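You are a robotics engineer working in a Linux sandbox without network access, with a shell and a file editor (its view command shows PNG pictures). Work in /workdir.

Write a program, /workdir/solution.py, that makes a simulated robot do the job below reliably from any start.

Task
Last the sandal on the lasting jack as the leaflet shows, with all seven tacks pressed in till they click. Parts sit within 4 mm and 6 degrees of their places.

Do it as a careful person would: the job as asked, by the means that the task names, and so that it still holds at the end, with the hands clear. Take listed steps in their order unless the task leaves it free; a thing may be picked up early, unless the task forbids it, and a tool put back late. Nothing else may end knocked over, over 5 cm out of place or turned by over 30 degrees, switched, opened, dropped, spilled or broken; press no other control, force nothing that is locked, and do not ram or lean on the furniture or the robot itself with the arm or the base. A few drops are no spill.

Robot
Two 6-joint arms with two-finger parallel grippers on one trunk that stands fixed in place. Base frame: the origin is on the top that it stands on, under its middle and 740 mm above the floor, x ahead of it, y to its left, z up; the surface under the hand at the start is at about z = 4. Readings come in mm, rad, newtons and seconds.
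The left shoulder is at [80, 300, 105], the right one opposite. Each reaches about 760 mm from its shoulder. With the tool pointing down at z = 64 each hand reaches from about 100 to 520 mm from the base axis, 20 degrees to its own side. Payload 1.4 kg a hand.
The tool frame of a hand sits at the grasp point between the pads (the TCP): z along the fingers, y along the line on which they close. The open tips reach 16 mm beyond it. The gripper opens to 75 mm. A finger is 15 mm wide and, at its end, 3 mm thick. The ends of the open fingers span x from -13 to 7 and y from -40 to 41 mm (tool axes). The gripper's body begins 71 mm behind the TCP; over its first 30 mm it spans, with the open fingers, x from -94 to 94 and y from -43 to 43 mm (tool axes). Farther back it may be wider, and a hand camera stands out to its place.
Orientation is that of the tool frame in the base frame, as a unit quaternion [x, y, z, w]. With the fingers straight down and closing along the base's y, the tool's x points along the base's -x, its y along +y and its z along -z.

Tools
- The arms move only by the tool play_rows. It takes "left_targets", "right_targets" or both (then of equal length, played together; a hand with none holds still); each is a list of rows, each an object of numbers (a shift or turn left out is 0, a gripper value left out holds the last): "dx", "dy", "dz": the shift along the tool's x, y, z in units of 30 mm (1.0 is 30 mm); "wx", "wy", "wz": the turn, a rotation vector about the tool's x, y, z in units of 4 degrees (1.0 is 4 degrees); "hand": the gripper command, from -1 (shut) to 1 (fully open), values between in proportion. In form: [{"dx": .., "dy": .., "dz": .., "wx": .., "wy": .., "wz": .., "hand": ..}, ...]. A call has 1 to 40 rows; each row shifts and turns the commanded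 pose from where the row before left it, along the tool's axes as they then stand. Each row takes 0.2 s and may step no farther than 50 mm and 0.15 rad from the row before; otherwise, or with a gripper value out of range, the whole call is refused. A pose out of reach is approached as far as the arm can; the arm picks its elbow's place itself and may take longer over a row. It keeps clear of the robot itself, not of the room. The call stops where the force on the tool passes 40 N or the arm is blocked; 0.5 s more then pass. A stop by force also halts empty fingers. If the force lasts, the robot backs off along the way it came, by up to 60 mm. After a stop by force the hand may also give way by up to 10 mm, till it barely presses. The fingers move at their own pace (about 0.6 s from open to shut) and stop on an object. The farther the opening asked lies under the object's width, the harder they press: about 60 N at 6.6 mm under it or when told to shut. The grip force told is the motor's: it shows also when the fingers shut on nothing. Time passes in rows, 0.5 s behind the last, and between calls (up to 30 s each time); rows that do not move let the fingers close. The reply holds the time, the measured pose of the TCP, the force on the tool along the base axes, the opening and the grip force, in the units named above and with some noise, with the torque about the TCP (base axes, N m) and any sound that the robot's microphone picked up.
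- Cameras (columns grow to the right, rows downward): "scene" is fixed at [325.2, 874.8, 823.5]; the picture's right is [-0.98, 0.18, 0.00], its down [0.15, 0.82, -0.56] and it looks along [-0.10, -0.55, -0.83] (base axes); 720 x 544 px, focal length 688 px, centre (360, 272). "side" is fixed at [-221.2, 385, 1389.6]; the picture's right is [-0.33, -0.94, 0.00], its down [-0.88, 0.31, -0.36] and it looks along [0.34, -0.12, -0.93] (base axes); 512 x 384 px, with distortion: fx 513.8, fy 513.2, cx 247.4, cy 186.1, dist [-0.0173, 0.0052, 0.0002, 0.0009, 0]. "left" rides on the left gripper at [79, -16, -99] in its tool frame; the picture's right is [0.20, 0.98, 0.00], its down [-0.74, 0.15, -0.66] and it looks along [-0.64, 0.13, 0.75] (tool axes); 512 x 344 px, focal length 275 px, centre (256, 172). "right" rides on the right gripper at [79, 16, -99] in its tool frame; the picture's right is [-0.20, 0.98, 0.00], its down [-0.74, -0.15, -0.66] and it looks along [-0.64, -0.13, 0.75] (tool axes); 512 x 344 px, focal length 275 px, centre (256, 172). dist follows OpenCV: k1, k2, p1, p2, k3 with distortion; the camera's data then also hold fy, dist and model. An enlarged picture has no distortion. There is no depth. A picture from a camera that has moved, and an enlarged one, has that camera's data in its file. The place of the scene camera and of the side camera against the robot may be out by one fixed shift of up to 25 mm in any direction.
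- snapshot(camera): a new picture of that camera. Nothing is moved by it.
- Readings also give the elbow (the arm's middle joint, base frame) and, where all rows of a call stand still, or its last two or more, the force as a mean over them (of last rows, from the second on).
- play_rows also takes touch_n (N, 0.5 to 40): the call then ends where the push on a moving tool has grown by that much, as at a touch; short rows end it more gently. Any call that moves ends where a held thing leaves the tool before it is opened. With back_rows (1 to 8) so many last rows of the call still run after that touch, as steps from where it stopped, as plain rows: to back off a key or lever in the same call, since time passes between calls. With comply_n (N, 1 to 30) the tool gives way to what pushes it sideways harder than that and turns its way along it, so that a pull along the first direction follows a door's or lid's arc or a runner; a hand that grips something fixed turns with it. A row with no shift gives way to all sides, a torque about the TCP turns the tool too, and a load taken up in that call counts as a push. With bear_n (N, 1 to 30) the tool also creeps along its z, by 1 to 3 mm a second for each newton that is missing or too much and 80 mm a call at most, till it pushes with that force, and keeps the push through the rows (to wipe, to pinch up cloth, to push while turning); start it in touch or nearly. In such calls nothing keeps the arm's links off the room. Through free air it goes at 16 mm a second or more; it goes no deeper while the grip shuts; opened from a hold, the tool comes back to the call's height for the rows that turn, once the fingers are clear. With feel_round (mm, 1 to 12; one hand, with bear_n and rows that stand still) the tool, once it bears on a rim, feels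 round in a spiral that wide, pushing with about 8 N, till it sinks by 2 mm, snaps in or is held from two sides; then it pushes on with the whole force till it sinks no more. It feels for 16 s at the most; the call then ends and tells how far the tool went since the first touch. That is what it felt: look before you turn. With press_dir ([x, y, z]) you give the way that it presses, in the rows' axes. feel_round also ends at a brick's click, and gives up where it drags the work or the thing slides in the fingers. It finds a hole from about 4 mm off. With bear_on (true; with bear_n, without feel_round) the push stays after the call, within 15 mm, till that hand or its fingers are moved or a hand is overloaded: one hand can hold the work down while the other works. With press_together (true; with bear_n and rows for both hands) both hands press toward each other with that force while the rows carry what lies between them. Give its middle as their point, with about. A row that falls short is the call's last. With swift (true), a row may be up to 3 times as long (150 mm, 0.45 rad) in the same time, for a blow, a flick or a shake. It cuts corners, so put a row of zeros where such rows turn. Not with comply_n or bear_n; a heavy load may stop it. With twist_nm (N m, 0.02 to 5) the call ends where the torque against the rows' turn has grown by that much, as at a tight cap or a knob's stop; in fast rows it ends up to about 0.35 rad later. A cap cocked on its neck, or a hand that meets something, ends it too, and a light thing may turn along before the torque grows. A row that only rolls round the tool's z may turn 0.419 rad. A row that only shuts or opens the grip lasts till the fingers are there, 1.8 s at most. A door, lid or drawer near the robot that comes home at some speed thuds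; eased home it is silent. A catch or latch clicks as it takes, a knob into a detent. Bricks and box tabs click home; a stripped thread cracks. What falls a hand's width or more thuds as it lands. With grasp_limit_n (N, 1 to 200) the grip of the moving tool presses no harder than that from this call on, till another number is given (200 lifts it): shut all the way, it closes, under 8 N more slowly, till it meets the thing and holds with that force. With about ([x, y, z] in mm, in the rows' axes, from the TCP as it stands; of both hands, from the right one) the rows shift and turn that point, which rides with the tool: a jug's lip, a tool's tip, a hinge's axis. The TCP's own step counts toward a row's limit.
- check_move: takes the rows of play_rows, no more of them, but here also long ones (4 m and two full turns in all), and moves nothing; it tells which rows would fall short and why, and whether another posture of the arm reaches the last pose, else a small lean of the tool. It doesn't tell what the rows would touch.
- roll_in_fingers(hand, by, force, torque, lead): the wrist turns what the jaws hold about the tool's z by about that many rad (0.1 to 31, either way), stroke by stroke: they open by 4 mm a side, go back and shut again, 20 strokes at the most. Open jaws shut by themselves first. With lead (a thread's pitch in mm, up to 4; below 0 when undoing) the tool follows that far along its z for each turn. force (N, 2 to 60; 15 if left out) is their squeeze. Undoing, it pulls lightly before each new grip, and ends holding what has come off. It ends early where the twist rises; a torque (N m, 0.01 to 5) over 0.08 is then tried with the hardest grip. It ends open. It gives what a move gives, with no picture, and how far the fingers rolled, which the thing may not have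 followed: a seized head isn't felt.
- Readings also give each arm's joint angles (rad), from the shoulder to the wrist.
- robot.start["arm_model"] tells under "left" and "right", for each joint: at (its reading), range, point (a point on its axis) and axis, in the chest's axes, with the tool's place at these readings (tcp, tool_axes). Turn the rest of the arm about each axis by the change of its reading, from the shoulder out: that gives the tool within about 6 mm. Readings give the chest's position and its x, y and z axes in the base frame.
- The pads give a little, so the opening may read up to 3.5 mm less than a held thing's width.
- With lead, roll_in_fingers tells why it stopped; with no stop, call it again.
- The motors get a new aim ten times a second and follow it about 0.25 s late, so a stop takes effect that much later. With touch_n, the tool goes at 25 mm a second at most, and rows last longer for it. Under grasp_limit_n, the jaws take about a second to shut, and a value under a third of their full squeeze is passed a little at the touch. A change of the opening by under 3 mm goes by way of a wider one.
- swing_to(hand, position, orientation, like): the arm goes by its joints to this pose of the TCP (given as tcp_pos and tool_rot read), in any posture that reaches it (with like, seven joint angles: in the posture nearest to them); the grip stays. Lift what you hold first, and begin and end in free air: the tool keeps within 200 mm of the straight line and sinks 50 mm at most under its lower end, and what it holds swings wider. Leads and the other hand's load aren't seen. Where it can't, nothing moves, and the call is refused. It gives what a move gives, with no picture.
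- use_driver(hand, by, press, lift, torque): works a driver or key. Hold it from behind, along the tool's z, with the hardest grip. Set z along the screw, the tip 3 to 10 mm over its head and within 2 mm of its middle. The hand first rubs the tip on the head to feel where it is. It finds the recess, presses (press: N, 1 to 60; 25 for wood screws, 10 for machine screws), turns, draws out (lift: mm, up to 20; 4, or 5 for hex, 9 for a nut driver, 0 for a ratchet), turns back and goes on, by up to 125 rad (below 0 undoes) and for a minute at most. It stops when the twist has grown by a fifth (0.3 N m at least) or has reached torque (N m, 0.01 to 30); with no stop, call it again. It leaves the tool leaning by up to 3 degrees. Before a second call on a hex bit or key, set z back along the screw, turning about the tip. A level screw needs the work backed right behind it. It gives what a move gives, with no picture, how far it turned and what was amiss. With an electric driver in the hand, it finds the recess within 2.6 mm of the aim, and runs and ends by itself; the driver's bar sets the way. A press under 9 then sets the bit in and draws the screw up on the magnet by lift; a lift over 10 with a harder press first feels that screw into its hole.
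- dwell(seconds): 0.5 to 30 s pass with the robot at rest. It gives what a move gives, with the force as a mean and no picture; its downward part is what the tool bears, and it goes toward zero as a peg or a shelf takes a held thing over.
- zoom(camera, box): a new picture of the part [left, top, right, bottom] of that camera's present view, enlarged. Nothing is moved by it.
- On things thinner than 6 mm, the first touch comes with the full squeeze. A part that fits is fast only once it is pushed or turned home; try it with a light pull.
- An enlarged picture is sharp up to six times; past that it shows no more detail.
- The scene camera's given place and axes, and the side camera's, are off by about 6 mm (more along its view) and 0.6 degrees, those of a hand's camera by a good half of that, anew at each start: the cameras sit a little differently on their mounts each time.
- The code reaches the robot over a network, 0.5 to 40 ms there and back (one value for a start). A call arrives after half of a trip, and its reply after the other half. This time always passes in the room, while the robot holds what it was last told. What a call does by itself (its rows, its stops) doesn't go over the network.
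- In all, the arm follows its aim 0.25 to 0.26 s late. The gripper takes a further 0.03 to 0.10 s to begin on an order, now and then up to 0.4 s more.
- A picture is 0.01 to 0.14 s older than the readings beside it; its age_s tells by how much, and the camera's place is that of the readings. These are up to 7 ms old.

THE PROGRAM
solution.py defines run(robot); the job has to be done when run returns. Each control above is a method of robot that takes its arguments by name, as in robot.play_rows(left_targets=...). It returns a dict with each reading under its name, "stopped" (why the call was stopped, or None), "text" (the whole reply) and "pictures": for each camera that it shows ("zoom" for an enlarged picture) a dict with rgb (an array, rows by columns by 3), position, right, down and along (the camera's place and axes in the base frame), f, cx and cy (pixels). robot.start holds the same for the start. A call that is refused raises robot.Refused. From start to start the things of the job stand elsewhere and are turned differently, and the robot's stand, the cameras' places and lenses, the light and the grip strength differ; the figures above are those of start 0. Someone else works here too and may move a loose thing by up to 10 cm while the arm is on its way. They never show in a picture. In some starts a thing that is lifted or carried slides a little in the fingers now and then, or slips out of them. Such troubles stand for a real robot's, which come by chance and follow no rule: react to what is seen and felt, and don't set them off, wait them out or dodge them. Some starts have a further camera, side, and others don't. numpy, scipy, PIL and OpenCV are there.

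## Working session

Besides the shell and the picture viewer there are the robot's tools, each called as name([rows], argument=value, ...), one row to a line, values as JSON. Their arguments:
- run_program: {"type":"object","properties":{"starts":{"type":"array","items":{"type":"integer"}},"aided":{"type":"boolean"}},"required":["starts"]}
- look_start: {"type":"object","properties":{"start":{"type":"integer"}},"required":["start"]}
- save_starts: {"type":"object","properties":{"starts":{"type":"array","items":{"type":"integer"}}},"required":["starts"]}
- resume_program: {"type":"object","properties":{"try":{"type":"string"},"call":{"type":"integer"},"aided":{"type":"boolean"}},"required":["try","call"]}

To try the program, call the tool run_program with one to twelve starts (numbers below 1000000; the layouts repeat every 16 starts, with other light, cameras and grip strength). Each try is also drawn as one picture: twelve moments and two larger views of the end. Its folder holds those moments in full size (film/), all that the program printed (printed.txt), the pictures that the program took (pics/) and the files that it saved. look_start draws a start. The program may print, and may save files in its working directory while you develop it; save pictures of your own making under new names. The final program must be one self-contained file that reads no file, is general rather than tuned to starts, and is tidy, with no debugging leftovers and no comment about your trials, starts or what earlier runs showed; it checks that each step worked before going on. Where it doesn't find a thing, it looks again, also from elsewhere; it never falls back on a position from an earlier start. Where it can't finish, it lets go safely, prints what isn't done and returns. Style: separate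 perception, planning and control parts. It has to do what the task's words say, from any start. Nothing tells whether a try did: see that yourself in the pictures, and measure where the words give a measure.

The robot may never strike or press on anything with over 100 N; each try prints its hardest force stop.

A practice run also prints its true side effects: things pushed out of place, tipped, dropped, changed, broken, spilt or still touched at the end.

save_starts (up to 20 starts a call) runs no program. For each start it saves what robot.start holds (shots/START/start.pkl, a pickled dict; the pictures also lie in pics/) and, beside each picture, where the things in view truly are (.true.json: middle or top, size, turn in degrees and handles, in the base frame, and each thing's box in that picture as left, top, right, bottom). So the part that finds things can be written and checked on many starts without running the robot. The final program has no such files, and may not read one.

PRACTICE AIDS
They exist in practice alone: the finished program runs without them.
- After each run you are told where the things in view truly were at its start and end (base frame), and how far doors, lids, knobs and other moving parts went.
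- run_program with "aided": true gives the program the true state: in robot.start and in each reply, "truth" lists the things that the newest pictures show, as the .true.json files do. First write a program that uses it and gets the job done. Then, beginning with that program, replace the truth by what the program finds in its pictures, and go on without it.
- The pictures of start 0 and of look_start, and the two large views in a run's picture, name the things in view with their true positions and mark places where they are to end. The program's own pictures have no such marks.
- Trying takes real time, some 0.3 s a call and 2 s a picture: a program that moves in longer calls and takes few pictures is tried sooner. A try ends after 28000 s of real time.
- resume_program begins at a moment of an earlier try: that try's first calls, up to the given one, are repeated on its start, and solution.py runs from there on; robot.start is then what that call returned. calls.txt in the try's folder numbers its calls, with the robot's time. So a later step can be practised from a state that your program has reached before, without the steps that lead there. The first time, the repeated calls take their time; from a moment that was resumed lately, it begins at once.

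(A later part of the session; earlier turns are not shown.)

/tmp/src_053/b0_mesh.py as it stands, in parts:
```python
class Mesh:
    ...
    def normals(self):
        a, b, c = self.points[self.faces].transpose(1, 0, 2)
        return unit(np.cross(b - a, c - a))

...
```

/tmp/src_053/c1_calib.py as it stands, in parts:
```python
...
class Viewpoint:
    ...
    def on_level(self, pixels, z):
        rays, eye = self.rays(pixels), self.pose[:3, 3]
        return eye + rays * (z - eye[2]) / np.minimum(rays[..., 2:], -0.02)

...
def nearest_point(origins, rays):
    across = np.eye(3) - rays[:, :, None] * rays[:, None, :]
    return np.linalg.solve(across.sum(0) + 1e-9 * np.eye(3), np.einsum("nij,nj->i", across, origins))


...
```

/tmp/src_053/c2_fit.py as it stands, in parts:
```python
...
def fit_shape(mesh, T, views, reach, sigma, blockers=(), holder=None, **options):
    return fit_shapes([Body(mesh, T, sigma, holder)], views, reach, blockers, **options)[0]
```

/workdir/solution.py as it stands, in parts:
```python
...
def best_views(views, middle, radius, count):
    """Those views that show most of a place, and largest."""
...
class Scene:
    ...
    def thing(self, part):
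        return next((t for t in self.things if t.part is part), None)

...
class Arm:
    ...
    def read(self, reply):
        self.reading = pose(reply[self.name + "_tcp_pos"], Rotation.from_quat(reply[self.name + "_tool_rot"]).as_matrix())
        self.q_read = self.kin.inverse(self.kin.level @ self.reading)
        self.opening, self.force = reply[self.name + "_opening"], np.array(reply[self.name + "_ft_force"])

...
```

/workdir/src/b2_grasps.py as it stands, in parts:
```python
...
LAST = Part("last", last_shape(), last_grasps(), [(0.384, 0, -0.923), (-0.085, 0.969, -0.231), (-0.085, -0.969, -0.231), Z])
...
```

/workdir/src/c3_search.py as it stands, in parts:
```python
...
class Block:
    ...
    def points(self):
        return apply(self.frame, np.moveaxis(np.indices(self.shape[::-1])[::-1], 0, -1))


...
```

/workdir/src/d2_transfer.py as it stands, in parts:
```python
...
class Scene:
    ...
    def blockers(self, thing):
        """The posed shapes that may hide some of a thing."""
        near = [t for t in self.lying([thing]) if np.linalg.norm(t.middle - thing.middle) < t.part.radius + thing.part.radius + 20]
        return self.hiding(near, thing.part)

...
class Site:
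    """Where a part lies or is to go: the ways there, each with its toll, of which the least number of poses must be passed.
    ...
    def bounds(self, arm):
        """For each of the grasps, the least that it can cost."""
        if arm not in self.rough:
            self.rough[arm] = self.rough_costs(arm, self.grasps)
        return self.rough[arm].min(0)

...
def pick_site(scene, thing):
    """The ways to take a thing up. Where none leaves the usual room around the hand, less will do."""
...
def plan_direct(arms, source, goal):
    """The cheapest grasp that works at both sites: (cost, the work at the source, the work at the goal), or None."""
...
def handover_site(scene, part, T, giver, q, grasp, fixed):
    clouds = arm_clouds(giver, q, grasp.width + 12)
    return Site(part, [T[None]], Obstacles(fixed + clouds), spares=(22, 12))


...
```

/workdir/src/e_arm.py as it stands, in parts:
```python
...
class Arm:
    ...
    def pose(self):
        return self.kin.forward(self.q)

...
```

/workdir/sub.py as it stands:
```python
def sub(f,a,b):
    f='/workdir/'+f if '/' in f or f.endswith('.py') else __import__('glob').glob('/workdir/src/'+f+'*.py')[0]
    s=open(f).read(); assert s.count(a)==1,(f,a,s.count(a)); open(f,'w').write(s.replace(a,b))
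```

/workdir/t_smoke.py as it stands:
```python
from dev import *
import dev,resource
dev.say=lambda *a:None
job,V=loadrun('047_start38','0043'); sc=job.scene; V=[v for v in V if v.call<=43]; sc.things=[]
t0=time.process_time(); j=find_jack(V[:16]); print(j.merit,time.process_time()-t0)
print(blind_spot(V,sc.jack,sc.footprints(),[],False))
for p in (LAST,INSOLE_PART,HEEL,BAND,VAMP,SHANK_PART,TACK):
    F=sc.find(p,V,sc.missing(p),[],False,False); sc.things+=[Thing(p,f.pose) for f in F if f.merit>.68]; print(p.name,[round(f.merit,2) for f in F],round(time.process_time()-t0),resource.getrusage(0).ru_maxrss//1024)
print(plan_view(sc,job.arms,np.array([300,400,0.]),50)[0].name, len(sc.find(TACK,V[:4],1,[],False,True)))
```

```bash
cd /workdir && python - <<'E'
from sub import sub
sub('g_', """        views = []
        for _ in range(14):
""", """        views = best_views(self.views, thing.middle, thing.part.radius, 2 * bool(thing.missed))
        for _ in range(14):
""")
E
cat build.py; python t_smoke.py 2>&1 | tail -2; python build.py final; python - <<'E'
import ast,re,collections
src=open('solution.py').read(); tree=ast.parse(src)
words=collections.Counter(re.findall(r'[A-Za-z_]\w*',src))
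for n in ast.walk(tree):
    if isinstance(n,(ast.FunctionDef,ast.ClassDef)) and words[n.name]==1 and not n.name.startswith('__'): print('unused def',n.name)
    if isinstance(n,ast.FunctionDef):
        names=collections.Counter(x.id for x in ast.walk(n) if isinstance(x,ast.Name))
        loads={x.id for x in ast.walk(n) if isinstance(x,ast.Name) and isinstance(x.ctx,ast.Load)}
        for a in n.args.args:
            if a.arg not in loads and a.arg!='self': print('unused param',n.name,a.arg)
        for x in ast.walk(n):
            if isinstance(x,ast.Name) and isinstance(x.ctx,ast.Store) and x.id not in loads and x.id!='_': print('unused local',n.name,x.id)
for n in tree.body:
    if isinstance(n,ast.Assign):
        for t in n.targets:
            for x in ast.walk(t):
                if isinstance(x,ast.Name) and words[x.id]==1: print('unused const',x.id)
    if isinstance(n,(ast.Import,ast.ImportFrom)):
        for a in n.names:
            if words[(a.asname or a.name)]<=1: print('unused import',a.name)
attrs=collections.Counter((x.attr,type(x.ctx).__name__) for x in ast.walk(tree) if isinstance(x,ast.Attribute))
for (a,c) in attrs:
    if c=='Store' and (a,'Load') not in attrs: print('attr never read',a)
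import builtins
defined={x.id for x in ast.walk(tree) if isinstance(x,ast.Name) and isinstance(x.ctx,ast.Store)}|{n.name for n in ast.walk(tree) if isinstance(n,(ast.FunctionDef,ast.ClassDef))}|{a.arg for a in ast.walk(tree) if isinstance(a,ast.arg)}|{(a.asname or a.name) for n in ast.walk(tree) if isinstance(n,(ast.Import,ast.ImportFrom)) for a in n.names}|set(dir(builtins))|{n.name for n in ast.walk(tree) if isinstance(n,ast.ExceptHandler)}
print('undefined',{x.id for x in ast.walk(tree) if isinstance(x,ast.Name)}-defined)
print('long lines',sum(len(l)>140 for l in src.splitlines()), max(map(len,src.splitlines())), len(src.splitlines()))
E
```

```text
"""python build.py [final] [main=file] [resume=path]"""
import sys,glob,re
A=dict(a.split('=') if '=' in a else (a,1) for a in sys.argv[1:])
src=''.join(open(f).read() for f in sorted(glob.glob('/workdir/src/*.py')))
if 'final' in A:
    src=''.join(l for l in src.splitlines(True) if not l.rstrip().endswith('#D'))
else:
    src+=open('/workdir/devwrap.py').read()+'\nRESUME=%r\n'%A.get('resume')+(open(A['main']).read() if 'main' in A else 'def main(job):\n    if job.scene.jack is None: job.survey()\n    job.do(); job.withdraw(); say("DONE"); print("DONE")\n')
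compile(src,'solution.py','exec'); open('/workdir/solution.py','w').write(src); print(len(src.splitlines()),'lines')
tack [np.float64(1.02), np.float64(1.02), np.float64(1.01), np.float64(0.99), np.float64(0.95), np.float64(0.83), np.float64(0.82)] 20 304
left 1
3511 lines
unused def nearest_point
unused param handover_site scene
unused def on_level
unused local tumbled k
unused import least_squares
attr never read __doc__
attr never read rim
attr never read force
undefined set()
long lines 5 148 3511
```

```bash
cd /workdir && grep -n "nearest_point\|on_level\|least_squares\|\.rim\b\|\.force\b\|handover_site" src/*.py | cut -c1-190; sed -n 1,184p src/a_geom.py | grep -n -A9 "^def nearest_point\|def on_level" ; grep -n -B1 -A8 "def on_level" src/c1_calib.py; sed -n 1,50p src/a_geom.py; awk 'length>140 {print FILENAME": "FNR": "length}' solution.py
```

```text
src/a_geom.py:13:from scipy.optimize import least_squares
src/c1_calib.py:68:    def on_level(self, pixels, z):
src/c1_calib.py:120:def nearest_point(origins, rays):
src/c2_fit.py:65:        self.ends, self.share, self.rim = ends[edge][keep], share[keep], rim[edge][keep]
src/d2_transfer.py:606:def handover_site(scene, part, T, giver, q, grasp, fixed):
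src/d2_transfer.py:641:            if handover_site(scene, part, poses[n], hold.arm, q[0], hold.grasp, fixed).work(final.arm, final.grasp):
src/e_arm.py:57:        self.opening, self.force = reply[self.name + "_opening"], np.array(reply[self.name + "_ft_force"])
src/e_arm.py:276:            say("  touch", round(ahead, 1), round(gone, 1), self.force)  #D
src/g_hands.py:211:        site = handover_site(self.scene, thing.part, thing.pose, giver, giver.q, giver.grasp, self.scene.hard_clouds([thing]))
src/h_job.py:109:        say("  short", self.miss(poses[-1]).round(1).tolist(), (rotvec(inv(self.base @ poses[-1]) @ self.thing.pose) / DEG).round(1), self.arm.force)  #D
src/h_job.py:158:                say("  pressed", force, miss.round(1), round(bend, 1), arm.force, arm.snapped)  #D
src/h_job.py:373:            say("  pushed", force, (arm.pose[:3, 3] - tool[:3, 3]).round(1), arm.force, arm.snapped)  #D
67-
68:    def on_level(self, pixels, z):
69-        rays, eye = self.rays(pixels), self.pose[:3, 3]
70-        return eye + rays * (z - eye[2]) / np.minimum(rays[..., 2:], -0.02)
71-
72-    def blockers(self):
73-        """The shapes of the hands and of what they hold, with their poses."""
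74-        hands = [hand for hand in (self.hand, self.beside) if hand]
75-        return ([(hand_shape(round(hand.opening), hand is self.beside), hand.tool) for hand in hands]
76-                + [(hand.load[0], hand.tool @ hand.load[1]) for hand in hands if hand.load])
import collections
import contextlib
import copy
import functools
import itertools
import math
import re

import cv2
import numpy as np
from numpy.linalg import inv
from scipy import ndimage
from scipy.optimize import least_squares
from scipy.sparse.csgraph import dijkstra
from scipy.spatial import ConvexHull, cKDTree
from scipy.spatial.transform import Rotation

# ======================================================================
# Geometry: poses are 4x4 matrices, lengths are mm
# ======================================================================

X, Y, Z = np.eye(3)
DEG = math.pi / 180


def unit(v):
    v = np.asarray(v, float)
    return v / np.maximum(np.linalg.norm(v, axis=-1, keepdims=True), 1e-12)


def rot(vector):
    return cv2.Rodrigues(np.asarray(vector, float).reshape(3, 1))[0]


def rotvec(matrix):
    return Rotation.from_matrix(matrix[..., :3, :3]).as_rotvec()


def pose(position=(0, 0, 0), rotation=None):
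    T = np.eye(4)
    T[:3, 3] = position
    if rotation is not None:
        T[:3, :3] = rotation
    return T


def twist(v):
    """The pose given by a shift v[:3] and a rotation vector v[3:]."""
    return pose(v[:3], rot(v[3:6]))

solution.py: 1833: 145
solution.py: 1948: 147
solution.py: 2047: 145
solution.py: 3333: 148
solution.py: 3436: 145
```

```bash
cd /workdir && sed -n 118,128p src/c1_calib.py; sed -n 40,68p src/c2_fit.py; for l in 1833 1948 2047 3333 3436; do sed -n ${l}p solution.py; done; grep -n "#" solution.py | grep -v "^[0-9]*:# ====" | cut -c1-170 | sed 's/  */ /g' | awk -F'#' '{print $NF}' | tr '\n' '|'
```

```text
def nearest_point(origins, rays):
    across = np.eye(3) - rays[:, :, None] * rays[:, None, :]
    return np.linalg.solve(across.sum(0) + 1e-9 * np.eye(3), np.einsum("nij,nj->i", across, origins))


def keypoints(view):
    grey = cv2.resize(cv2.cvtColor(view.rgb, cv2.COLOR_RGB2GRAY), None, fx=2, fy=2, interpolation=cv2.INTER_CUBIC)
    mask = cv2.resize((~hand_mask(view, 7.0)).astype(np.uint8), grey.shape[::-1], interpolation=cv2.INTER_NEAREST)
    found, marks = cv2.SIFT_create(1500, contrastThreshold=0.015).detectAndCompute(grey, mask)
        rim = (facing[:, 0] > 0) != (facing[:, 1] > 0)
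        corners = apply(to_camera, mesh.points)
        use = (rim | crease & (facing.min(1) > 0.12)) & (corners[ends, 2] > 10).all(1)
        ends, rim, outward = ends[use], rim[use], sides[use].sum(1)
        pixels = view.f * corners[ends, :2] / corners[ends, 2:]
        run = pixels[:, 1] - pixels[:, 0]
        reach = np.cumsum(np.r_[0, np.linalg.norm(run, axis=1)])
        marks = np.arange(spacing / 2, reach[-1], spacing)
        edge = np.searchsorted(reach, marks) - 1
        share = ((marks - reach[edge]) / (reach[edge + 1] - reach[edge]))[:, None]
        c = corners[ends[edge, 0]] * (1 - share) + corners[ends[edge, 1]] * share
        normals = unit(run[edge] @ np.array([[0, -1], [1, 0]]))
        beyond = c + 0.1 * outward[edge] @ to_camera[:3, :3].T
        normals *= np.where(((beyond[:, :2] / beyond[:, 2:] - c[:, :2] / c[:, 2:]) * normals).sum(1) < 0, -1, 1)[:, None]
        pixels = view.f * c[:, :2] / c[:, 2:] + view.centre
        keep = np.ones(len(c), bool)
        keep[covered(c, corners[mesh.faces], 0.6)] = False
        self.possible = int(keep.sum())
        keep &= view.inside(pixels, 2)
        hands = [] if own_hand else view.blockers()
        for (other, where), clear in [(posed, 0) for posed in blockers] + [(posed, margin) for posed in hands]:
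            if other is not mesh:
                triangles = apply(inv(view.pose) @ where, other.points)[other.faces]
                for aside in {0, -clear, clear}:
                    keep[keep] = ~covered(c[keep] + aside * np.pad(normals[keep], ((0, 0), (0, 1))), triangles, 1.0)
        self.ends, self.share, self.rim = ends[edge][keep], share[keep], rim[edge][keep]
        self.pixels, self.normals, self.depth = pixels[keep], normals[keep], c[keep, 2]
        self.points = self.on(mesh)

        for bound, a, k in sorted((bound + self.grasps[k].cost, a, k) for a, arm in enumerate(arms) for k, bound in enumerate(self.bounds(arm))):
        site = Site(part, [way @ turn for way in ways for turn in turns], hard, soft, spares=(24, 12, 7), grasps=grasps, by_sight=part.radius < 60)
        ways = [lifted(place, heights) @ [pivot @ pose(rotation=rot(share * roll * DEG * X)) @ inv(pivot) for roll in rolls] for share in shares]
        return held[0] if held else tacks[np.argmin([(plan[0] if plan else 20) + 2 * (len(t.missed) + t.fetches) for plan, t in zip(plans, tacks)])]
        if max(whole.support, fit_shape(LAST.mesh, last.pose, views, 3, (3, 3, 1.5, 0.02, 0.02, 0.05), self.scene.blockers(last)).support) < 0.3:
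 Geometry: poses are 4x4 matrices, lengths are mm| Keep away from a straight elbow and from the wrist's two singular postures.| What the parts, the bench and the hands look like|| The last's frame has its origin at the heel end of the sole, x toward the toe and z out of the sole.| The parts that go on it share these axes; the bench is given in the jack's frame.| x, depth, half widths at the shares of the depth in LAST_LEVELS| thicknesses| N, and where it acts| tack block| strap racks| insole rack| z, the rear and front x, the inner y, the outer y at the rear and at the front| the room that a finger takes: z, the rear and front x, the inner and outer y| How each part can be held, how it can lie, and the way to its place| for a shank that leans on one edge| across the flange from above, and on the wall from its open side| Perception: pictures and the calibration of arms and hand cameras| per N m of gravity| Perception: fitting a shape's edges to pictures| Perception: finding things by their colour and their edges| the logarithms of red and of blue over green, less those of the bench; then their spreads| where it mirrors the insole, it looks orange| the merit of a fit that needs no further look| shiny parts may mirror the bench| Planning: the room around the arms, and routes through it| more room than this is not told apart| of the shoulder, the elbow, the forearm's end, the wrist's motor and the wrist| Planning: which hand takes a thing how, and where it changes its hold| the poses of the grasps that have failed on it| how often it was to be set aside, and to be fetched| a wrist before the other arm's shoulder leaves that no post to watch from| a wrist at the end of its range may roll the thing while that is still high up| as let go, and as settled| no hand can turn it all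 the way from its head to its side| only its pin tells where a tack's tip is| Control: one arm with its gripper and its camera| N m / rad| rad by which a moving joint trails| and by which a resting one may stick| rad; an arm that trails by more counts as blocked| what the links give, as a share of what the motors give| what has been heard while this arm moved| how little the commanded pose is known since a move was cut short (0 to 1)| Control: moving the arms about, and looking for things| the pictures of the bench taken since anything on it was last moved| the scene's upheavals at the time of the last search| Control: taking things up, changing the hold, and bringing them to their places| it is heavy enough to turn between the pads| too small to tell its distance| the fingertips are in a hole of the thing, and would carry it off while they try to spread| Control: bringing a held thing to its place, by sight| The job| the holes at which a tack has been heard to click, and is known to be home|
```

```bash
cd /workdir && sed -n 68,76p src/c2_fit.py && grep -n "\.on(\|\.ends\|\.share" src/*.py | cut -c1-140; python - <<'E'
from sub import sub
sub('c1_', '''def nearest_point(origins, rays):
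    across = np.eye(3) - rays[:, :, None] * rays[:, None, :]
    return np.linalg.solve(across.sum(0) + 1e-9 * np.eye(3), np.einsum("nij,nj->i", across, origins))


''', '')
sub('c1_', '''    def on_level(self, pixels, z):
        rays, eye = self.rays(pixels), self.pose[:3, 3]
        return eye + rays * (z - eye[2]) / np.minimum(rays[..., 2:], -0.02)

''', '')
sub('a_', "from scipy.optimize import least_squares\n", "")
sub('a_', "import collections\n", '''"""Lasts a sandal on the lasting jack with two arms, guided by the cameras on the hands.

Perception calibrates the arms on the bench and fits the parts' shapes to edges and colours. Planning chooses hands,
grasps, routes and viewpoints. Control takes the leaflet's steps in their order, checks each by sight, and repeats or
repairs what has gone wrong.
"""
import collections
''')
sub('d2_', "def handover_site(scene, part,", "def handover_site(part,")
sub('d2_', "if handover_site(scene, part,", "if handover_site(part,")
sub('g_', "handover_site(self.scene, thing.part,", "handover_site(thing.part,")
sub('c3_', "for k, size in enumerate(np.geomspace(0.3, 0.03, 60)):", "for size in np.geomspace(0.3, 0.03, 60):")
sub('e_', '''        self.opening, self.force = reply[self.name + "_opening"], np.array(reply[self.name + "_ft_force"])
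''', '''        self.opening = reply[self.name + "_opening"]
        self.force = np.array(reply[self.name + "_ft_force"])  #D
''')
sub('d2_', '''        least = np.inf
        for bound, a, k in sorted((bound + self.grasps[k].cost, a, k) for a, arm in enumerate(arms) for k, bound in enumerate(self.bounds(arm))):
''', '''        bounds = [(bound + self.grasps[k].cost, a, k) for a, arm in enumerate(arms) for k, bound in enumerate(self.bounds(arm))]
        least = np.inf
        for bound, a, k in sorted(bounds):
''')
sub('d2_', '''        site = Site(part, [way @ turn for way in ways for turn in turns], hard, soft, spares=(24, 12, 7), grasps=grasps, by_sight=part.radius < 60)
''', '''        site = Site(part, [way @ turn for way in ways for turn in turns], hard, soft,
                    spares=(24, 12, 7), grasps=grasps, by_sight=part.radius < 60)
''')
sub('d2_', '''inv(pivot) for roll in rolls] for share in shares]''', '''inv(pivot) for roll in rolls]
                for share in shares]''')
sub('h_', '''        held = [arm.held for arm in self.arms if arm.held in tacks]
        plans = [] if held else [plan_direct(self.arms, pick_site(self.scene, tack), goal) for tack in tacks]
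''', '''        if held := [arm.held for arm in self.arms if arm.held in tacks]:
            return held[0]
        plans = [plan_direct(self.arms, pick_site(self.scene, tack), goal) for tack in tacks]
''')
sub('h_', "        return held[0] if held else tacks[np.argmin(", "        return tacks[np.argmin(")
sub('h_', '''        if max(whole.support, fit_shape(LAST.mesh, last.pose, views, 3, (3, 3, 1.5, 0.02, 0.02, 0.05), self.scene.blockers(last)).support) < 0.3:
''', '''        bare = fit_shape(LAST.mesh, last.pose, views, 3, (3, 3, 1.5, 0.02, 0.02, 0.05), self.scene.blockers(last))
        if max(whole.support, bare.support) < 0.3:
''')
E
```

```text
    def on(self, mesh):
        return mesh.points[self.ends[:, 0]] * (1 - self.share) + mesh.points[self.ends[:, 1]] * self.share

    def profiles(self, view, reach):
        """Offsets along the normals, and how strong an edge of the picture is at each (0 to 1, at peaks only)."""
        step = max(0.5, reach / 12)
        offsets = np.arange(-round(reach / step) - 2, round(reach / step) + 3) * step
        image, along = tones(view, step), self.normals @ np.array([[0, 1], [-1, 0]])
src/c2_fit.py:65:        self.ends, self.share, self.rim = ends[edge][keep], share[keep], rim[edge][keep]
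src/c2_fit.py:67:        self.points = self.on(mesh)
src/c2_fit.py:70:        return mesh.points[self.ends[:, 0]] * (1 - self.share) + mesh.points[self.ends[:, 1]] * self.share
```

```bash
cd /workdir && python - <<'E'
from sub import sub
sub('c2_', '''        self.ends, self.share, self.rim = ends[edge][keep], share[keep], rim[edge][keep]
        self.pixels, self.normals, self.depth = pixels[keep], normals[keep], c[keep, 2]
        self.points = self.on(mesh)

    def on(self, mesh):
        return mesh.points[self.ends[:, 0]] * (1 - self.share) + mesh.points[self.ends[:, 1]] * self.share
''', '''        self.pixels, self.normals, self.depth = pixels[keep], normals[keep], c[keep, 2]
        self.points = (mesh.points[ends[edge, 0]] * (1 - share) + mesh.points[ends[edge, 1]] * share)[keep]
''')
sub('c2_', "        ends, rim, outward = ends[use], rim[use], sides[use].sum(1)", "        ends, outward = ends[use], sides[use].sum(1)")
E
python t_smoke.py 2>&1 | tail -9; cat t_dry.py | head -30; python build.py
```

```text
(array([ 148.53, -290.17,    2.  ]), np.float64(0.4080709192521402))
last [np.float64(1.03)] 5 240
insole [np.float64(1.03)] 7 260
heel piece [np.float64(0.92)] 8 278
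toe band [np.float64(0.99)] 9 288
vamp strap [np.float64(0.84)] 15 298
shank [np.float64(0.84)] 16 298
tack [np.float64(1.02), np.float64(1.02), np.float64(1.01), np.float64(0.99), np.float64(0.95), np.float64(0.83), np.float64(0.82)] 19 298
left 1
from devscene import *
import resource
for n in map(int,sys.argv[1:]):
    job=ideal(n); s=job.scene; t0=time.process_time(); out=[]
    for a in job.arms: a.q_read=PARK.copy()
    for t in s.things:
        u=t.part is not LAST and under_the_work(s,t); h=hindrance(s,t,[t])
        if u or h: out.append('%s%s%s%s'%(t.part.name[:4],t.middle[:2].round().astype(int),(' under:'+str(bool(plan_pick(s,t,None))))*bool(u),' hind:'+h.part.name[:4] if h else ''))
    print(n,'%.0fs'%(time.process_time()-t0),resource.getrusage(0).ru_maxrss//1024,'MB',len(s.things),'; '.join(out),flush=True)
3645 lines
```

run_program(starts=[116,98,124,110,111,104,105,107])

```text
start 116: the program ran to its end; ended at 1322 s after 869 calls; force stops 0; side effects: none; picture: runs/056_start116/film.png
truly, at the start (base frame, mm): flat-soled last middle [423.0, 227.0, 56.0], turned -90.0 degrees; punched insole middle [413.0, -43.0, 15.0], turned -90.0 degrees; short shank middle [477.0, -169.0, 1.0], turned 68.0 degrees; pink vamp strap middle [376.0, 207.0, 12.0], turned 168.0 degrees; glitter toe band middle [171.0, -52.0, 16.0], turned 126.0 degrees; gold heel piece middle [146.0, 153.0, 14.0], turned -95.0 degrees; lasting tack middle [247.0, 16.0, 6.0], turned 0.0 degrees; lasting tack middle [236.0, 89.0, 16.0], turned 97.0 degrees; lasting tack middle [330.0, 82.0, 6.0], turned 168.0 degrees; lasting tack middle [213.0, 412.0, 6.0], turned -24.0 degrees; lasting tack middle [344.0, 11.0, 6.0], turned -160.0 degrees;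 lasting tack middle [282.0, -8.0, 6.0], turned -23.0 degrees; lasting tack middle [180.0, 54.0, 6.0], turned 60.0 degrees; jewel stud middle [438.0, -294.0, 22.0], turned 0.0 degrees; tall silver strap middle [470.0, -362.0, 34.0], turned 0.0 degrees; left footbed middle [311.0, -354.0, 33.0], turned 0.0 degrees
truly, at the end (base frame, mm): flat-soled last middle [278.0, 72.0, 103.0], turned -90.0 degrees; punched insole middle [278.0, 73.0, 137.0], turned -90.0 degrees; short shank middle [278.0, 99.0, 140.0], turned 91.0 degrees; pink vamp strap middle [279.0, 45.0, 114.0], turned -90.0 degrees; glitter toe band middle [278.0, 0.0, 122.0], turned -90.0 degrees; gold heel piece middle [277.0, 162.0, 126.0], turned -89.0 degrees; lasting tack middle [302.0, 0.0, 139.0], turned 143.0 degrees; lasting tack middle [254.0, 0.0, 139.0], turned -172.0 degrees; lasting tack middle [251.0, 45.0, 139.0], turned 16.0 degrees; lasting tack middle [262.0, 151.0, 141.0], turned 95.0 degrees; lasting tack middle [278.0, -26.0, 138.0], turned 101.0 degrees; lasting tack middle [305.0, 45.0, 139.0], turned -169.0 degrees; lasting tack middle [294.0, 151.0, 140.0], turned 29.0 degrees; padded heel pin middle [498.0, -446.0, 33.0], turned 0.0 degrees; pegged heel middle [495.0, -518.0, 26.0], turned 0.0 degrees; left slotted sole middle [311.0, -465.0, 33.0], turned 0.0 degrees
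DONE

start 98: the program ran to its end; ended at 956 s after 635 calls; force stops 0; side effects: none; picture: runs/056_start98/film.png
truly, at the start (base frame, mm): flat-soled last middle [423.0, 127.0, 56.0], turned -90.0 degrees; punched insole middle [413.0, -143.0, 15.0], turned -90.0 degrees; short shank middle [499.0, -163.0, 1.0], turned -156.0 degrees; pink vamp strap middle [367.0, 88.0, 17.0], turned 22.0 degrees; glitter toe band middle [125.0, -108.0, 16.0], turned 66.0 degrees; gold heel piece middle [145.0, 32.0, 14.0], turned -105.0 degrees; lasting tack middle [346.0, -87.0, 6.0], turned 18.0 degrees; lasting tack middle [210.0, -99.0, 6.0], turned 26.0 degrees; lasting tack middle [181.0, 302.0, 6.0], turned -167.0 degrees; lasting tack middle [510.0, 169.0, 6.0], turned -107.0 degrees; lasting tack middle [518.0, -29.0, 6.0], turned 117.0 degrees; lasting tack middle [189.0, 106.0, 6.0], turned 90.0 degrees; lasting tack middle [332.0, 315.0, 6.0], turned -172.0 degrees; jewel stud middle [438.0, -394.0, 22.0], turned 0.0 degrees; tall silver strap middle [470.0, -462.0, 34.0], turned 0.0 degrees; left footbed middle [311.0, -454.0, 33.0], turned 0.0 degrees
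truly, at the end (base frame, mm): flat-soled last middle [277.0, -28.0, 103.0], turned -91.0 degrees; punched insole middle [277.0, -29.0, 137.0], turned -91.0 degrees; short shank middle [277.0, -1.0, 140.0], turned -91.0 degrees; pink vamp strap middle [277.0, -55.0, 114.0], turned -89.0 degrees; glitter toe band middle [276.0, -100.0, 122.0], turned -91.0 degrees; gold heel piece middle [278.0, 64.0, 127.0], turned -91.0 degrees; lasting tack middle [252.0, -100.0, 139.0], turned 175.0 degrees; lasting tack middle [294.0, 51.0, 140.0], turned 145.0 degrees; lasting tack middle [303.0, -55.0, 140.0], turned -12.0 degrees; lasting tack middle [262.0, 51.0, 140.0], turned 85.0 degrees; lasting tack middle [276.0, -126.0, 137.0], turned 124.0 degrees; lasting tack middle [300.0, -100.0, 139.0], turned 57.0 degrees; lasting tack middle [249.0, -55.0, 139.0], turned 12.0 degrees; tall silver strap middle [470.0, -462.0, 34.0], turned 0.0 degrees; padded heel pin middle [498.0, -546.0, 33.0], turned 0.0 degrees; jewel stud middle [438.0, -394.0, 22.0], turned 0.0 degrees
DONE

start 124: the program ran to its end; ended at 1489 s after 898 calls; force stops 0; side effects: none; picture: runs/056_start124/film.png
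truly, at the start (base frame, mm): flat-soled last middle [534.0, 186.0, 29.0], turned -105.0 degrees; punched insole middle [413.0, -143.0, 15.0], turned -90.0 degrees; short shank middle [420.0, 43.0, 1.0], turned -17.0 degrees; pink vamp strap middle [167.0, -79.0, 12.0], turned -87.0 degrees; glitter toe band middle [193.0, 70.0, 16.0], turned 94.0 degrees; gold heel piece middle [314.0, 294.0, 14.0], turned -119.0 degrees; lasting tack middle [254.0, -107.0, 6.0], turned -147.0 degrees; lasting tack middle [315.0, 130.0, 6.0], turned -148.0 degrees; lasting tack middle [385.0, 184.0, 13.0], turned -143.0 degrees; lasting tack middle [500.0, 0.0, 6.0], turned 102.0 degrees; lasting tack middle [224.0, 266.0, 13.0], turned 53.0 degrees; lasting tack middle [206.0, 310.0, 6.0], turned 97.0 degrees; lasting tack middle [168.0, 211.0, 6.0], turned -11.0 degrees; jewel stud middle [438.0, -394.0, 22.0], turned 0.0 degrees; bent shank middle [258.0, -372.0, 35.0], turned 0.0 degrees; tall silver strap middle [470.0, -462.0, 34.0], turned 0.0 degrees
truly, at the end (base frame, mm): flat-soled last middle [278.0, -28.0, 103.0], turned -90.0 degrees; punched insole middle [277.0, -27.0, 137.0], turned -90.0 degrees; short shank middle [278.0, -1.0, 140.0], turned -89.0 degrees; pink vamp strap middle [278.0, -55.0, 114.0], turned -90.0 degrees; glitter toe band middle [278.0, -100.0, 122.0], turned -90.0 degrees; gold heel piece middle [278.0, 64.0, 126.0], turned -90.0 degrees; lasting tack middle [254.0, -100.0, 139.0], turned 116.0 degrees; lasting tack middle [302.0, -100.0, 139.0], turned 57.0 degrees; lasting tack middle [278.0, -126.0, 137.0], turned 162.0 degrees; lasting tack middle [262.0, 51.0, 140.0], turned 138.0 degrees; lasting tack middle [294.0, 51.0,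 140.0], turned 139.0 degrees; lasting tack middle [305.0, -55.0, 139.0], turned 98.0 degrees; lasting tack middle [251.0, -55.0, 139.0], turned 1.0 degrees; tall silver strap middle [470.0, -462.0, 34.0], turned 0.0 degrees; padded heel pin middle [498.0, -546.0, 33.0], turned 0.0 degrees; left footbed middle [311.0, -454.0, 33.0], turned 0.0 degrees
DONE

start 110: the program ran to its end; ended at 1810 s after 1001 calls; force stops 0; side effects: none; picture: runs/056_start110/film.png
truly, at the start (base frame, mm): flat-soled last middle [485.0, 58.0, 27.0], turned -85.0 degrees; punched insole middle [413.0, -143.0, 15.0], turned -90.0 degrees; short shank middle [436.0, -221.0, 18.0], turned 112.0 degrees; pink vamp strap middle [81.0, -166.0, 12.0], turned 94.0 degrees; glitter toe band middle [322.0, -133.0, 16.0], turned -51.0 degrees; gold heel piece middle [132.0, 68.0, 14.0], turned -3.0 degrees; lasting tack middle [328.0, 258.0, 6.0], turned 78.0 degrees; lasting tack middle [89.0, -48.0, 6.0], turned -45.0 degrees; lasting tack middle [137.0, 229.0, 6.0], turned 16.0 degrees; lasting tack middle [188.0, 66.0, 6.0], turned 1.0 degrees; lasting tack middle [372.0, 23.0, 6.0], turned 176.0 degrees; lasting tack middle [344.0, -60.0, 6.0], turned 146.0 degrees; lasting tack middle [149.0, -16.0, 6.0], turned -112.0 degrees; jewel stud middle [438.0, -394.0, 22.0], turned 0.0 degrees; bent shank middle [258.0, -372.0, 35.0], turned 0.0 degrees; tall silver strap middle [470.0, -462.0, 34.0], turned 0.0 degrees
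truly, at the end (base frame, mm): flat-soled last middle [278.0, -28.0, 103.0], turned -90.0 degrees; punched insole middle [278.0, -28.0, 137.0], turned -90.0 degrees; short shank middle [278.0, -1.0, 140.0], turned 91.0 degrees; pink vamp strap middle [279.0, -56.0, 114.0], turned -90.0 degrees; glitter toe band middle [279.0, -101.0, 122.0], turned -90.0 degrees; gold heel piece middle [278.0, 63.0, 126.0], turned -89.0 degrees; lasting tack middle [254.0, -100.0, 139.0], turned 48.0 degrees; lasting tack middle [302.0, -100.0, 139.0], turned -175.0 degrees; lasting tack middle [262.0, 51.0, 141.0], turned 87.0 degrees; lasting tack middle [294.0, 51.0, 140.0], turned 75.0 degrees; lasting tack middle [305.0, -55.0, 139.0], turned -12.0 degrees; lasting tack middle [251.0, -55.0, 139.0], turned 7.0 degrees; lasting tack middle [278.0, -126.0, 138.0], turned 163.0 degrees; tall silver strap middle [470.0, -462.0, 34.0], turned 0.0 degrees; padded heel pin middle [498.0, -546.0, 33.0], turned 0.0 degrees; left footbed middle [311.0, -454.0, 33.0], turned 0.0 degrees
DONE

start 111: the program ran to its end; ended at 1353 s after 871 calls; force stops 0; side effects: none; picture: runs/056_start111/film.png
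truly, at the start (base frame, mm): flat-soled last middle [509.0, 267.0, 29.0], turned -90.0 degrees; punched insole middle [410.0, -148.0, 15.0], turned -91.0 degrees; short shank middle [394.0, -156.0, 18.0], turned 171.0 degrees; pink vamp strap middle [138.0, -115.0, 12.0], turned -54.0 degrees; glitter toe band middle [424.0, -325.0, 16.0], turned -119.0 degrees; gold heel piece middle [159.0, 299.0, 14.0], turned -114.0 degrees; lasting tack middle [287.0, 129.0, 6.0], turned -139.0 degrees; lasting tack middle [281.0, -158.0, 6.0], turned 32.0 degrees; lasting tack middle [460.0, 88.0, 6.0], turned -164.0 degrees; lasting tack middle [397.0, 54.0, 6.0], turned -7.0 degrees; lasting tack middle [370.0, -10.0, 6.0], turned 81.0 degrees; lasting tack middle [465.0, 55.0, 6.0], turned 101.0 degrees; lasting tack middle [403.0, 95.0, 6.0], turned 23.0 degrees; jewel stud middle [438.0, -394.0, 22.0], turned 0.0 degrees; bent shank middle [258.0, -372.0, 35.0], turned 0.0 degrees; tall silver strap middle [470.0, -462.0, 34.0], turned 0.0 degrees
truly, at the end (base frame, mm): flat-soled last middle [278.0, -28.0, 103.0], turned -90.0 degrees; punched insole middle [278.0, -27.0, 137.0], turned -90.0 degrees; short shank middle [278.0, -1.0, 140.0], turned -90.0 degrees; pink vamp strap middle [279.0, -54.0, 114.0], turned -90.0 degrees; glitter toe band middle [276.0, -100.0, 122.0], turned -90.0 degrees; gold heel piece middle [277.0, 63.0, 126.0], turned -91.0 degrees; lasting tack middle [262.0, 51.0, 140.0], turned -7.0 degrees; lasting tack middle [250.0, -55.0, 139.0], turned 51.0 degrees; lasting tack middle [301.0, -100.0, 139.0], turned -143.0 degrees; lasting tack middle [304.0, -55.0, 139.0], turned -158.0 degrees; lasting tack middle [294.0, 51.0, 140.0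], turned 10.0 degrees; lasting tack middle [277.0, -126.0, 137.0], turned 124.0 degrees; lasting tack middle [253.0, -100.0, 139.0], turned -172.0 degrees; tall silver strap middle [470.0, -462.0, 34.0], turned 0.0 degrees; padded heel pin middle [498.0, -546.0, 33.0], turned 0.0 degrees; left footbed middle [311.0, -454.0, 33.0], turned 0.0 degrees
DONE

start 104: the program ran to its end; ended at 1591 s after 967 calls; force stops 0; side effects: none; picture: runs/056_start104/film.png
truly, at the start (base frame, mm): flat-soled last middle [470.0, 287.0, 27.0], turned 4.0 degrees; punched insole middle [413.0, -143.0, 15.0], turned -90.0 degrees; short shank middle [444.0, -75.0, 14.0], turned 54.0 degrees; pink vamp strap middle [317.0, -123.0, 12.0], turned 158.0 degrees; glitter toe band middle [124.0, -33.0, 16.0], turned -111.0 degrees; gold heel piece middle [175.0, 88.0, 14.0], turned 71.0 degrees; lasting tack middle [377.0, 219.0, 6.0], turned -88.0 degrees; lasting tack middle [376.0, 91.0, 6.0], turned 20.0 degrees; lasting tack middle [488.0, 50.0, 6.0], turned -4.0 degrees; lasting tack middle [193.0, 16.0, 6.0], turned -10.0 degrees; lasting tack middle [76.0, 110.0, 6.0], turned 57.0 degrees; lasting tack middle [360.0, 33.0, 6.0], turned 72.0 degrees; lasting tack middle [192.0, -76.0, 6.0], turned -169.0 degrees; jewel stud middle [438.0, -394.0, 22.0], turned 0.0 degrees; bent shank middle [258.0, -372.0, 35.0], turned 0.0 degrees; tall silver strap middle [470.0, -462.0, 34.0], turned 0.0 degrees
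truly, at the end (base frame, mm): flat-soled last middle [278.0, -28.0, 103.0], turned -90.0 degrees; punched insole middle [277.0, -28.0, 137.0], turned -90.0 degrees; short shank middle [278.0, -1.0, 140.0], turned 89.0 degrees; pink vamp strap middle [277.0, -56.0, 114.0], turned -90.0 degrees; glitter toe band middle [276.0, -100.0, 122.0], turned -91.0 degrees; gold heel piece middle [279.0, 64.0, 126.0], turned -93.0 degrees; lasting tack middle [262.0, 51.0, 140.0], turned 80.0 degrees; lasting tack middle [294.0, 51.0, 140.0], turned 30.0 degrees; lasting tack middle [304.0, -55.0, 139.0], turned -168.0 degrees; lasting tack middle [301.0, -100.0, 139.0], turned -162.0 degrees; lasting tack middle [250.0, -55.0, 139.0], turned 101.0 degrees; lasting tack middle [277.0, -126.0, 137.0], turned 128.0 degrees; lasting tack middle [253.0, -100.0, 139.0], turned 109.0 degrees; tall silver strap middle [470.0, -462.0, 34.0], turned 0.0 degrees; padded heel pin middle [498.0, -546.0, 33.0], turned 0.0 degrees; jewel stud middle [438.0, -394.0, 22.0], turned 0.0 degrees
DONE

start 105: the program ran to its end; ended at 1186 s after 726 calls; force stops 0; side effects: none; picture: runs/056_start105/film.png
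truly, at the start (base frame, mm): flat-soled last middle [423.0, 227.0, 56.0], turned -90.0 degrees; punched insole middle [413.0, -43.0, 15.0], turned -90.0 degrees; short shank middle [373.0, -71.0, 1.0], turned 77.0 degrees; pink vamp strap middle [201.0, -121.0, 12.0], turned 7.0 degrees; glitter toe band middle [235.0, -21.0, 16.0], turned -65.0 degrees; gold heel piece middle [286.0, 378.0, 14.0], turned 179.0 degrees; lasting tack middle [212.0, 385.0, 6.0], turned 151.0 degrees; lasting tack middle [342.0, 404.0, 6.0], turned -155.0 degrees; lasting tack middle [182.0, 82.0, 6.0], turned -39.0 degrees; lasting tack middle [93.0, 86.0, 6.0], turned -135.0 degrees; lasting tack middle [127.0, 411.0, 6.0], turned 20.0 degrees; lasting tack middle [136.0, 154.0, 6.0], turned -107.0 degrees; jewel stud middle [438.0, -294.0, 22.0], turned 0.0 degrees; tall silver strap middle [470.0, -362.0, 34.0], turned 0.0 degrees; left footbed middle [311.0, -354.0, 33.0], turned 0.0 degrees; bent shank middle [258.0, -272.0, 35.0], turned 0.0 degrees
truly, at the end (base frame, mm): flat-soled last middle [278.0, 72.0, 103.0], turned -90.0 degrees; punched insole middle [278.0, 72.0, 137.0], turned -90.0 degrees; short shank middle [278.0, 99.0, 140.0], turned 90.0 degrees; pink vamp strap middle [278.0, 44.0, 114.0], turned -90.0 degrees; glitter toe band middle [278.0, -1.0, 122.0], turned -91.0 degrees; gold heel piece middle [278.0, 163.0, 126.0], turned -90.0 degrees; lasting tack middle [294.0, 151.0, 140.0], turned -7.0 degrees; lasting tack middle [305.0, 45.0, 140.0], turned 51.0 degrees; lasting tack middle [251.0, 45.0, 139.0], turned -14.0 degrees; lasting tack middle [254.0, 0.0, 139.0], turned 69.0 degrees; lasting tack middle [302.0, 0.0, 139.0], turned 25.0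 degrees; lasting tack middle [278.0, -26.0, 137.0], turned -126.0 degrees; lasting tack middle [262.0, 151.0, 140.0], turned 84.0 degrees; padded heel pin middle [498.0, -446.0, 33.0], turned 0.0 degrees; left slotted sole middle [311.0, -465.0, 33.0], turned 0.0 degrees; pegged heel middle [495.0, -518.0, 26.0], turned 0.0 degrees
DONE

start 107: the program ran to its end; ended at 1079 s after 734 calls; force stops 0; side effects: none; picture: runs/056_start107/film.png
truly, at the start (base frame, mm): flat-soled last middle [372.0, 384.0, 27.0], turned 74.0 degrees; punched insole middle [415.0, -154.0, 15.0], turned -85.0 degrees; short shank middle [388.0, 162.0, 14.0], turned -33.0 degrees; pink vamp strap middle [361.0, -77.0, 18.0], turned -2.0 degrees; glitter toe band middle [123.0, -21.0, 16.0], turned -52.0 degrees; gold heel piece middle [159.0, 226.0, 14.0], turned -6.0 degrees; lasting tack middle [235.0, -77.0, 6.0], turned 22.0 degrees; lasting tack middle [311.0, -175.0, 6.0], turned -68.0 degrees; lasting tack middle [392.0, 4.0, 6.0], turned 23.0 degrees; lasting tack middle [445.0, 51.0, 6.0], turned -151.0 degrees; lasting tack middle [523.0, -10.0, 6.0], turned 175.0 degrees; lasting tack middle [511.0, 145.0, 6.0], turned -13.0 degrees; lasting tack middle [181.0, -110.0, 6.0], turned -142.0 degrees; jewel stud middle [438.0, -394.0, 22.0], turned 0.0 degrees; bent shank middle [258.0, -372.0, 35.0], turned 0.0 degrees; tall silver strap middle [470.0, -462.0, 34.0], turned 0.0 degrees
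truly, at the end (base frame, mm): flat-soled last middle [277.0, -28.0, 103.0], turned -91.0 degrees; punched insole middle [278.0, -28.0, 137.0], turned -91.0 degrees; short shank middle [278.0, -1.0, 140.0], turned -91.0 degrees; pink vamp strap middle [278.0, -55.0, 114.0], turned -90.0 degrees; glitter toe band middle [277.0, -100.0, 122.0], turned -93.0 degrees; gold heel piece middle [278.0, 62.0, 126.0], turned -91.0 degrees; lasting tack middle [253.0, -100.0, 139.0], turned 104.0 degrees; lasting tack middle [262.0, 51.0, 140.0], turned 53.0 degrees; lasting tack middle [250.0, -55.0, 139.0], turned 172.0 degrees; lasting tack middle [301.0, -100.0, 139.0], turned 86.0 degrees; lasting tack middle [276.0, -126.0, 137.0], turned 131.0 degrees; lasting tack middle [294.0, 51.0, 140.0], turned 14.0 degrees; lasting tack middle [304.0, -55.0, 139.0], turned 176.0 degrees; tall silver strap middle [470.0, -462.0, 34.0], turned 0.0 degrees; padded heel pin middle [498.0, -546.0, 33.0], turned 0.0 degrees; left footbed middle [311.0, -454.0, 33.0], turned 0.0 degrees
DONE
```

```bash
cd /workdir && ls runs | tail -20 && grep -l BUG runs/056_*/log.txt; for d in runs/056_*; do echo $d; grep -c "" $d/log.txt; grep -h "TROUBLE\|LOST\|DONE\|GAVE" $d/log.txt | cut -c1-200; done
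```

```text
054_start88
054_start89
054_start91
054_start95
055_start100
055_start101
055_start103
055_start106
055_start109
055_start96
055_start97
055_start99
056_start104
056_start105
056_start107
056_start110
056_start111
056_start116
056_start124
056_start98
runs/056_start104
905
  90  211s cpu 59| TROUBLE the tack is not where it was
 282  572s cpu107| TROUBLE the tack is not where it was
 329  680s cpu113| TROUBLE the shank is not where it was
 513  946s cpu135| TROUBLE the tack is not where it was
 967 1591s cpu211| DONE
runs/056_start105
685
  64  162s cpu 50| TROUBLE the right arm finds no free route
 555  920s cpu127| TROUBLE the tack is not where it was
 726 1186s cpu168| DONE
runs/056_start107
695
 734 1079s cpu162| DONE
runs/056_start110
924
 151  296s cpu 57| TROUBLE no hand can get at the shank
 241  537s cpu107| TROUBLE no shank is to be seen
 279  638s cpu118| TROUBLE no hand can get at the shank
 359  871s cpu163| TROUBLE no shank is to be seen
 935 1693s cpu245| TROUBLE the tack is not where it was
1001 1810s cpu261| DONE
runs/056_start111
765
 240  434s cpu 78| TROUBLE the vamp strap is not where it was
 612  984s cpu122| TROUBLE the right arm finds no free route
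 623 1004s cpu123| TROUBLE the left arm may not go so near the robot
 644 1023s cpu126| TROUBLE the left arm may not go so near the robot
 871 1354s cpu164| DONE
runs/056_start116
721
 335  539s cpu103| TROUBLE the vamp strap is not held as it should be
 869 1322s cpu172| DONE
runs/056_start124
780
 226  412s cpu 89| TROUBLE the vamp strap is lost
 735 1239s cpu226| TROUBLE no hand can get at the tack
 898 1489s cpu261| DONE
runs/056_start98
560
 635  956s cpu134| DONE
```

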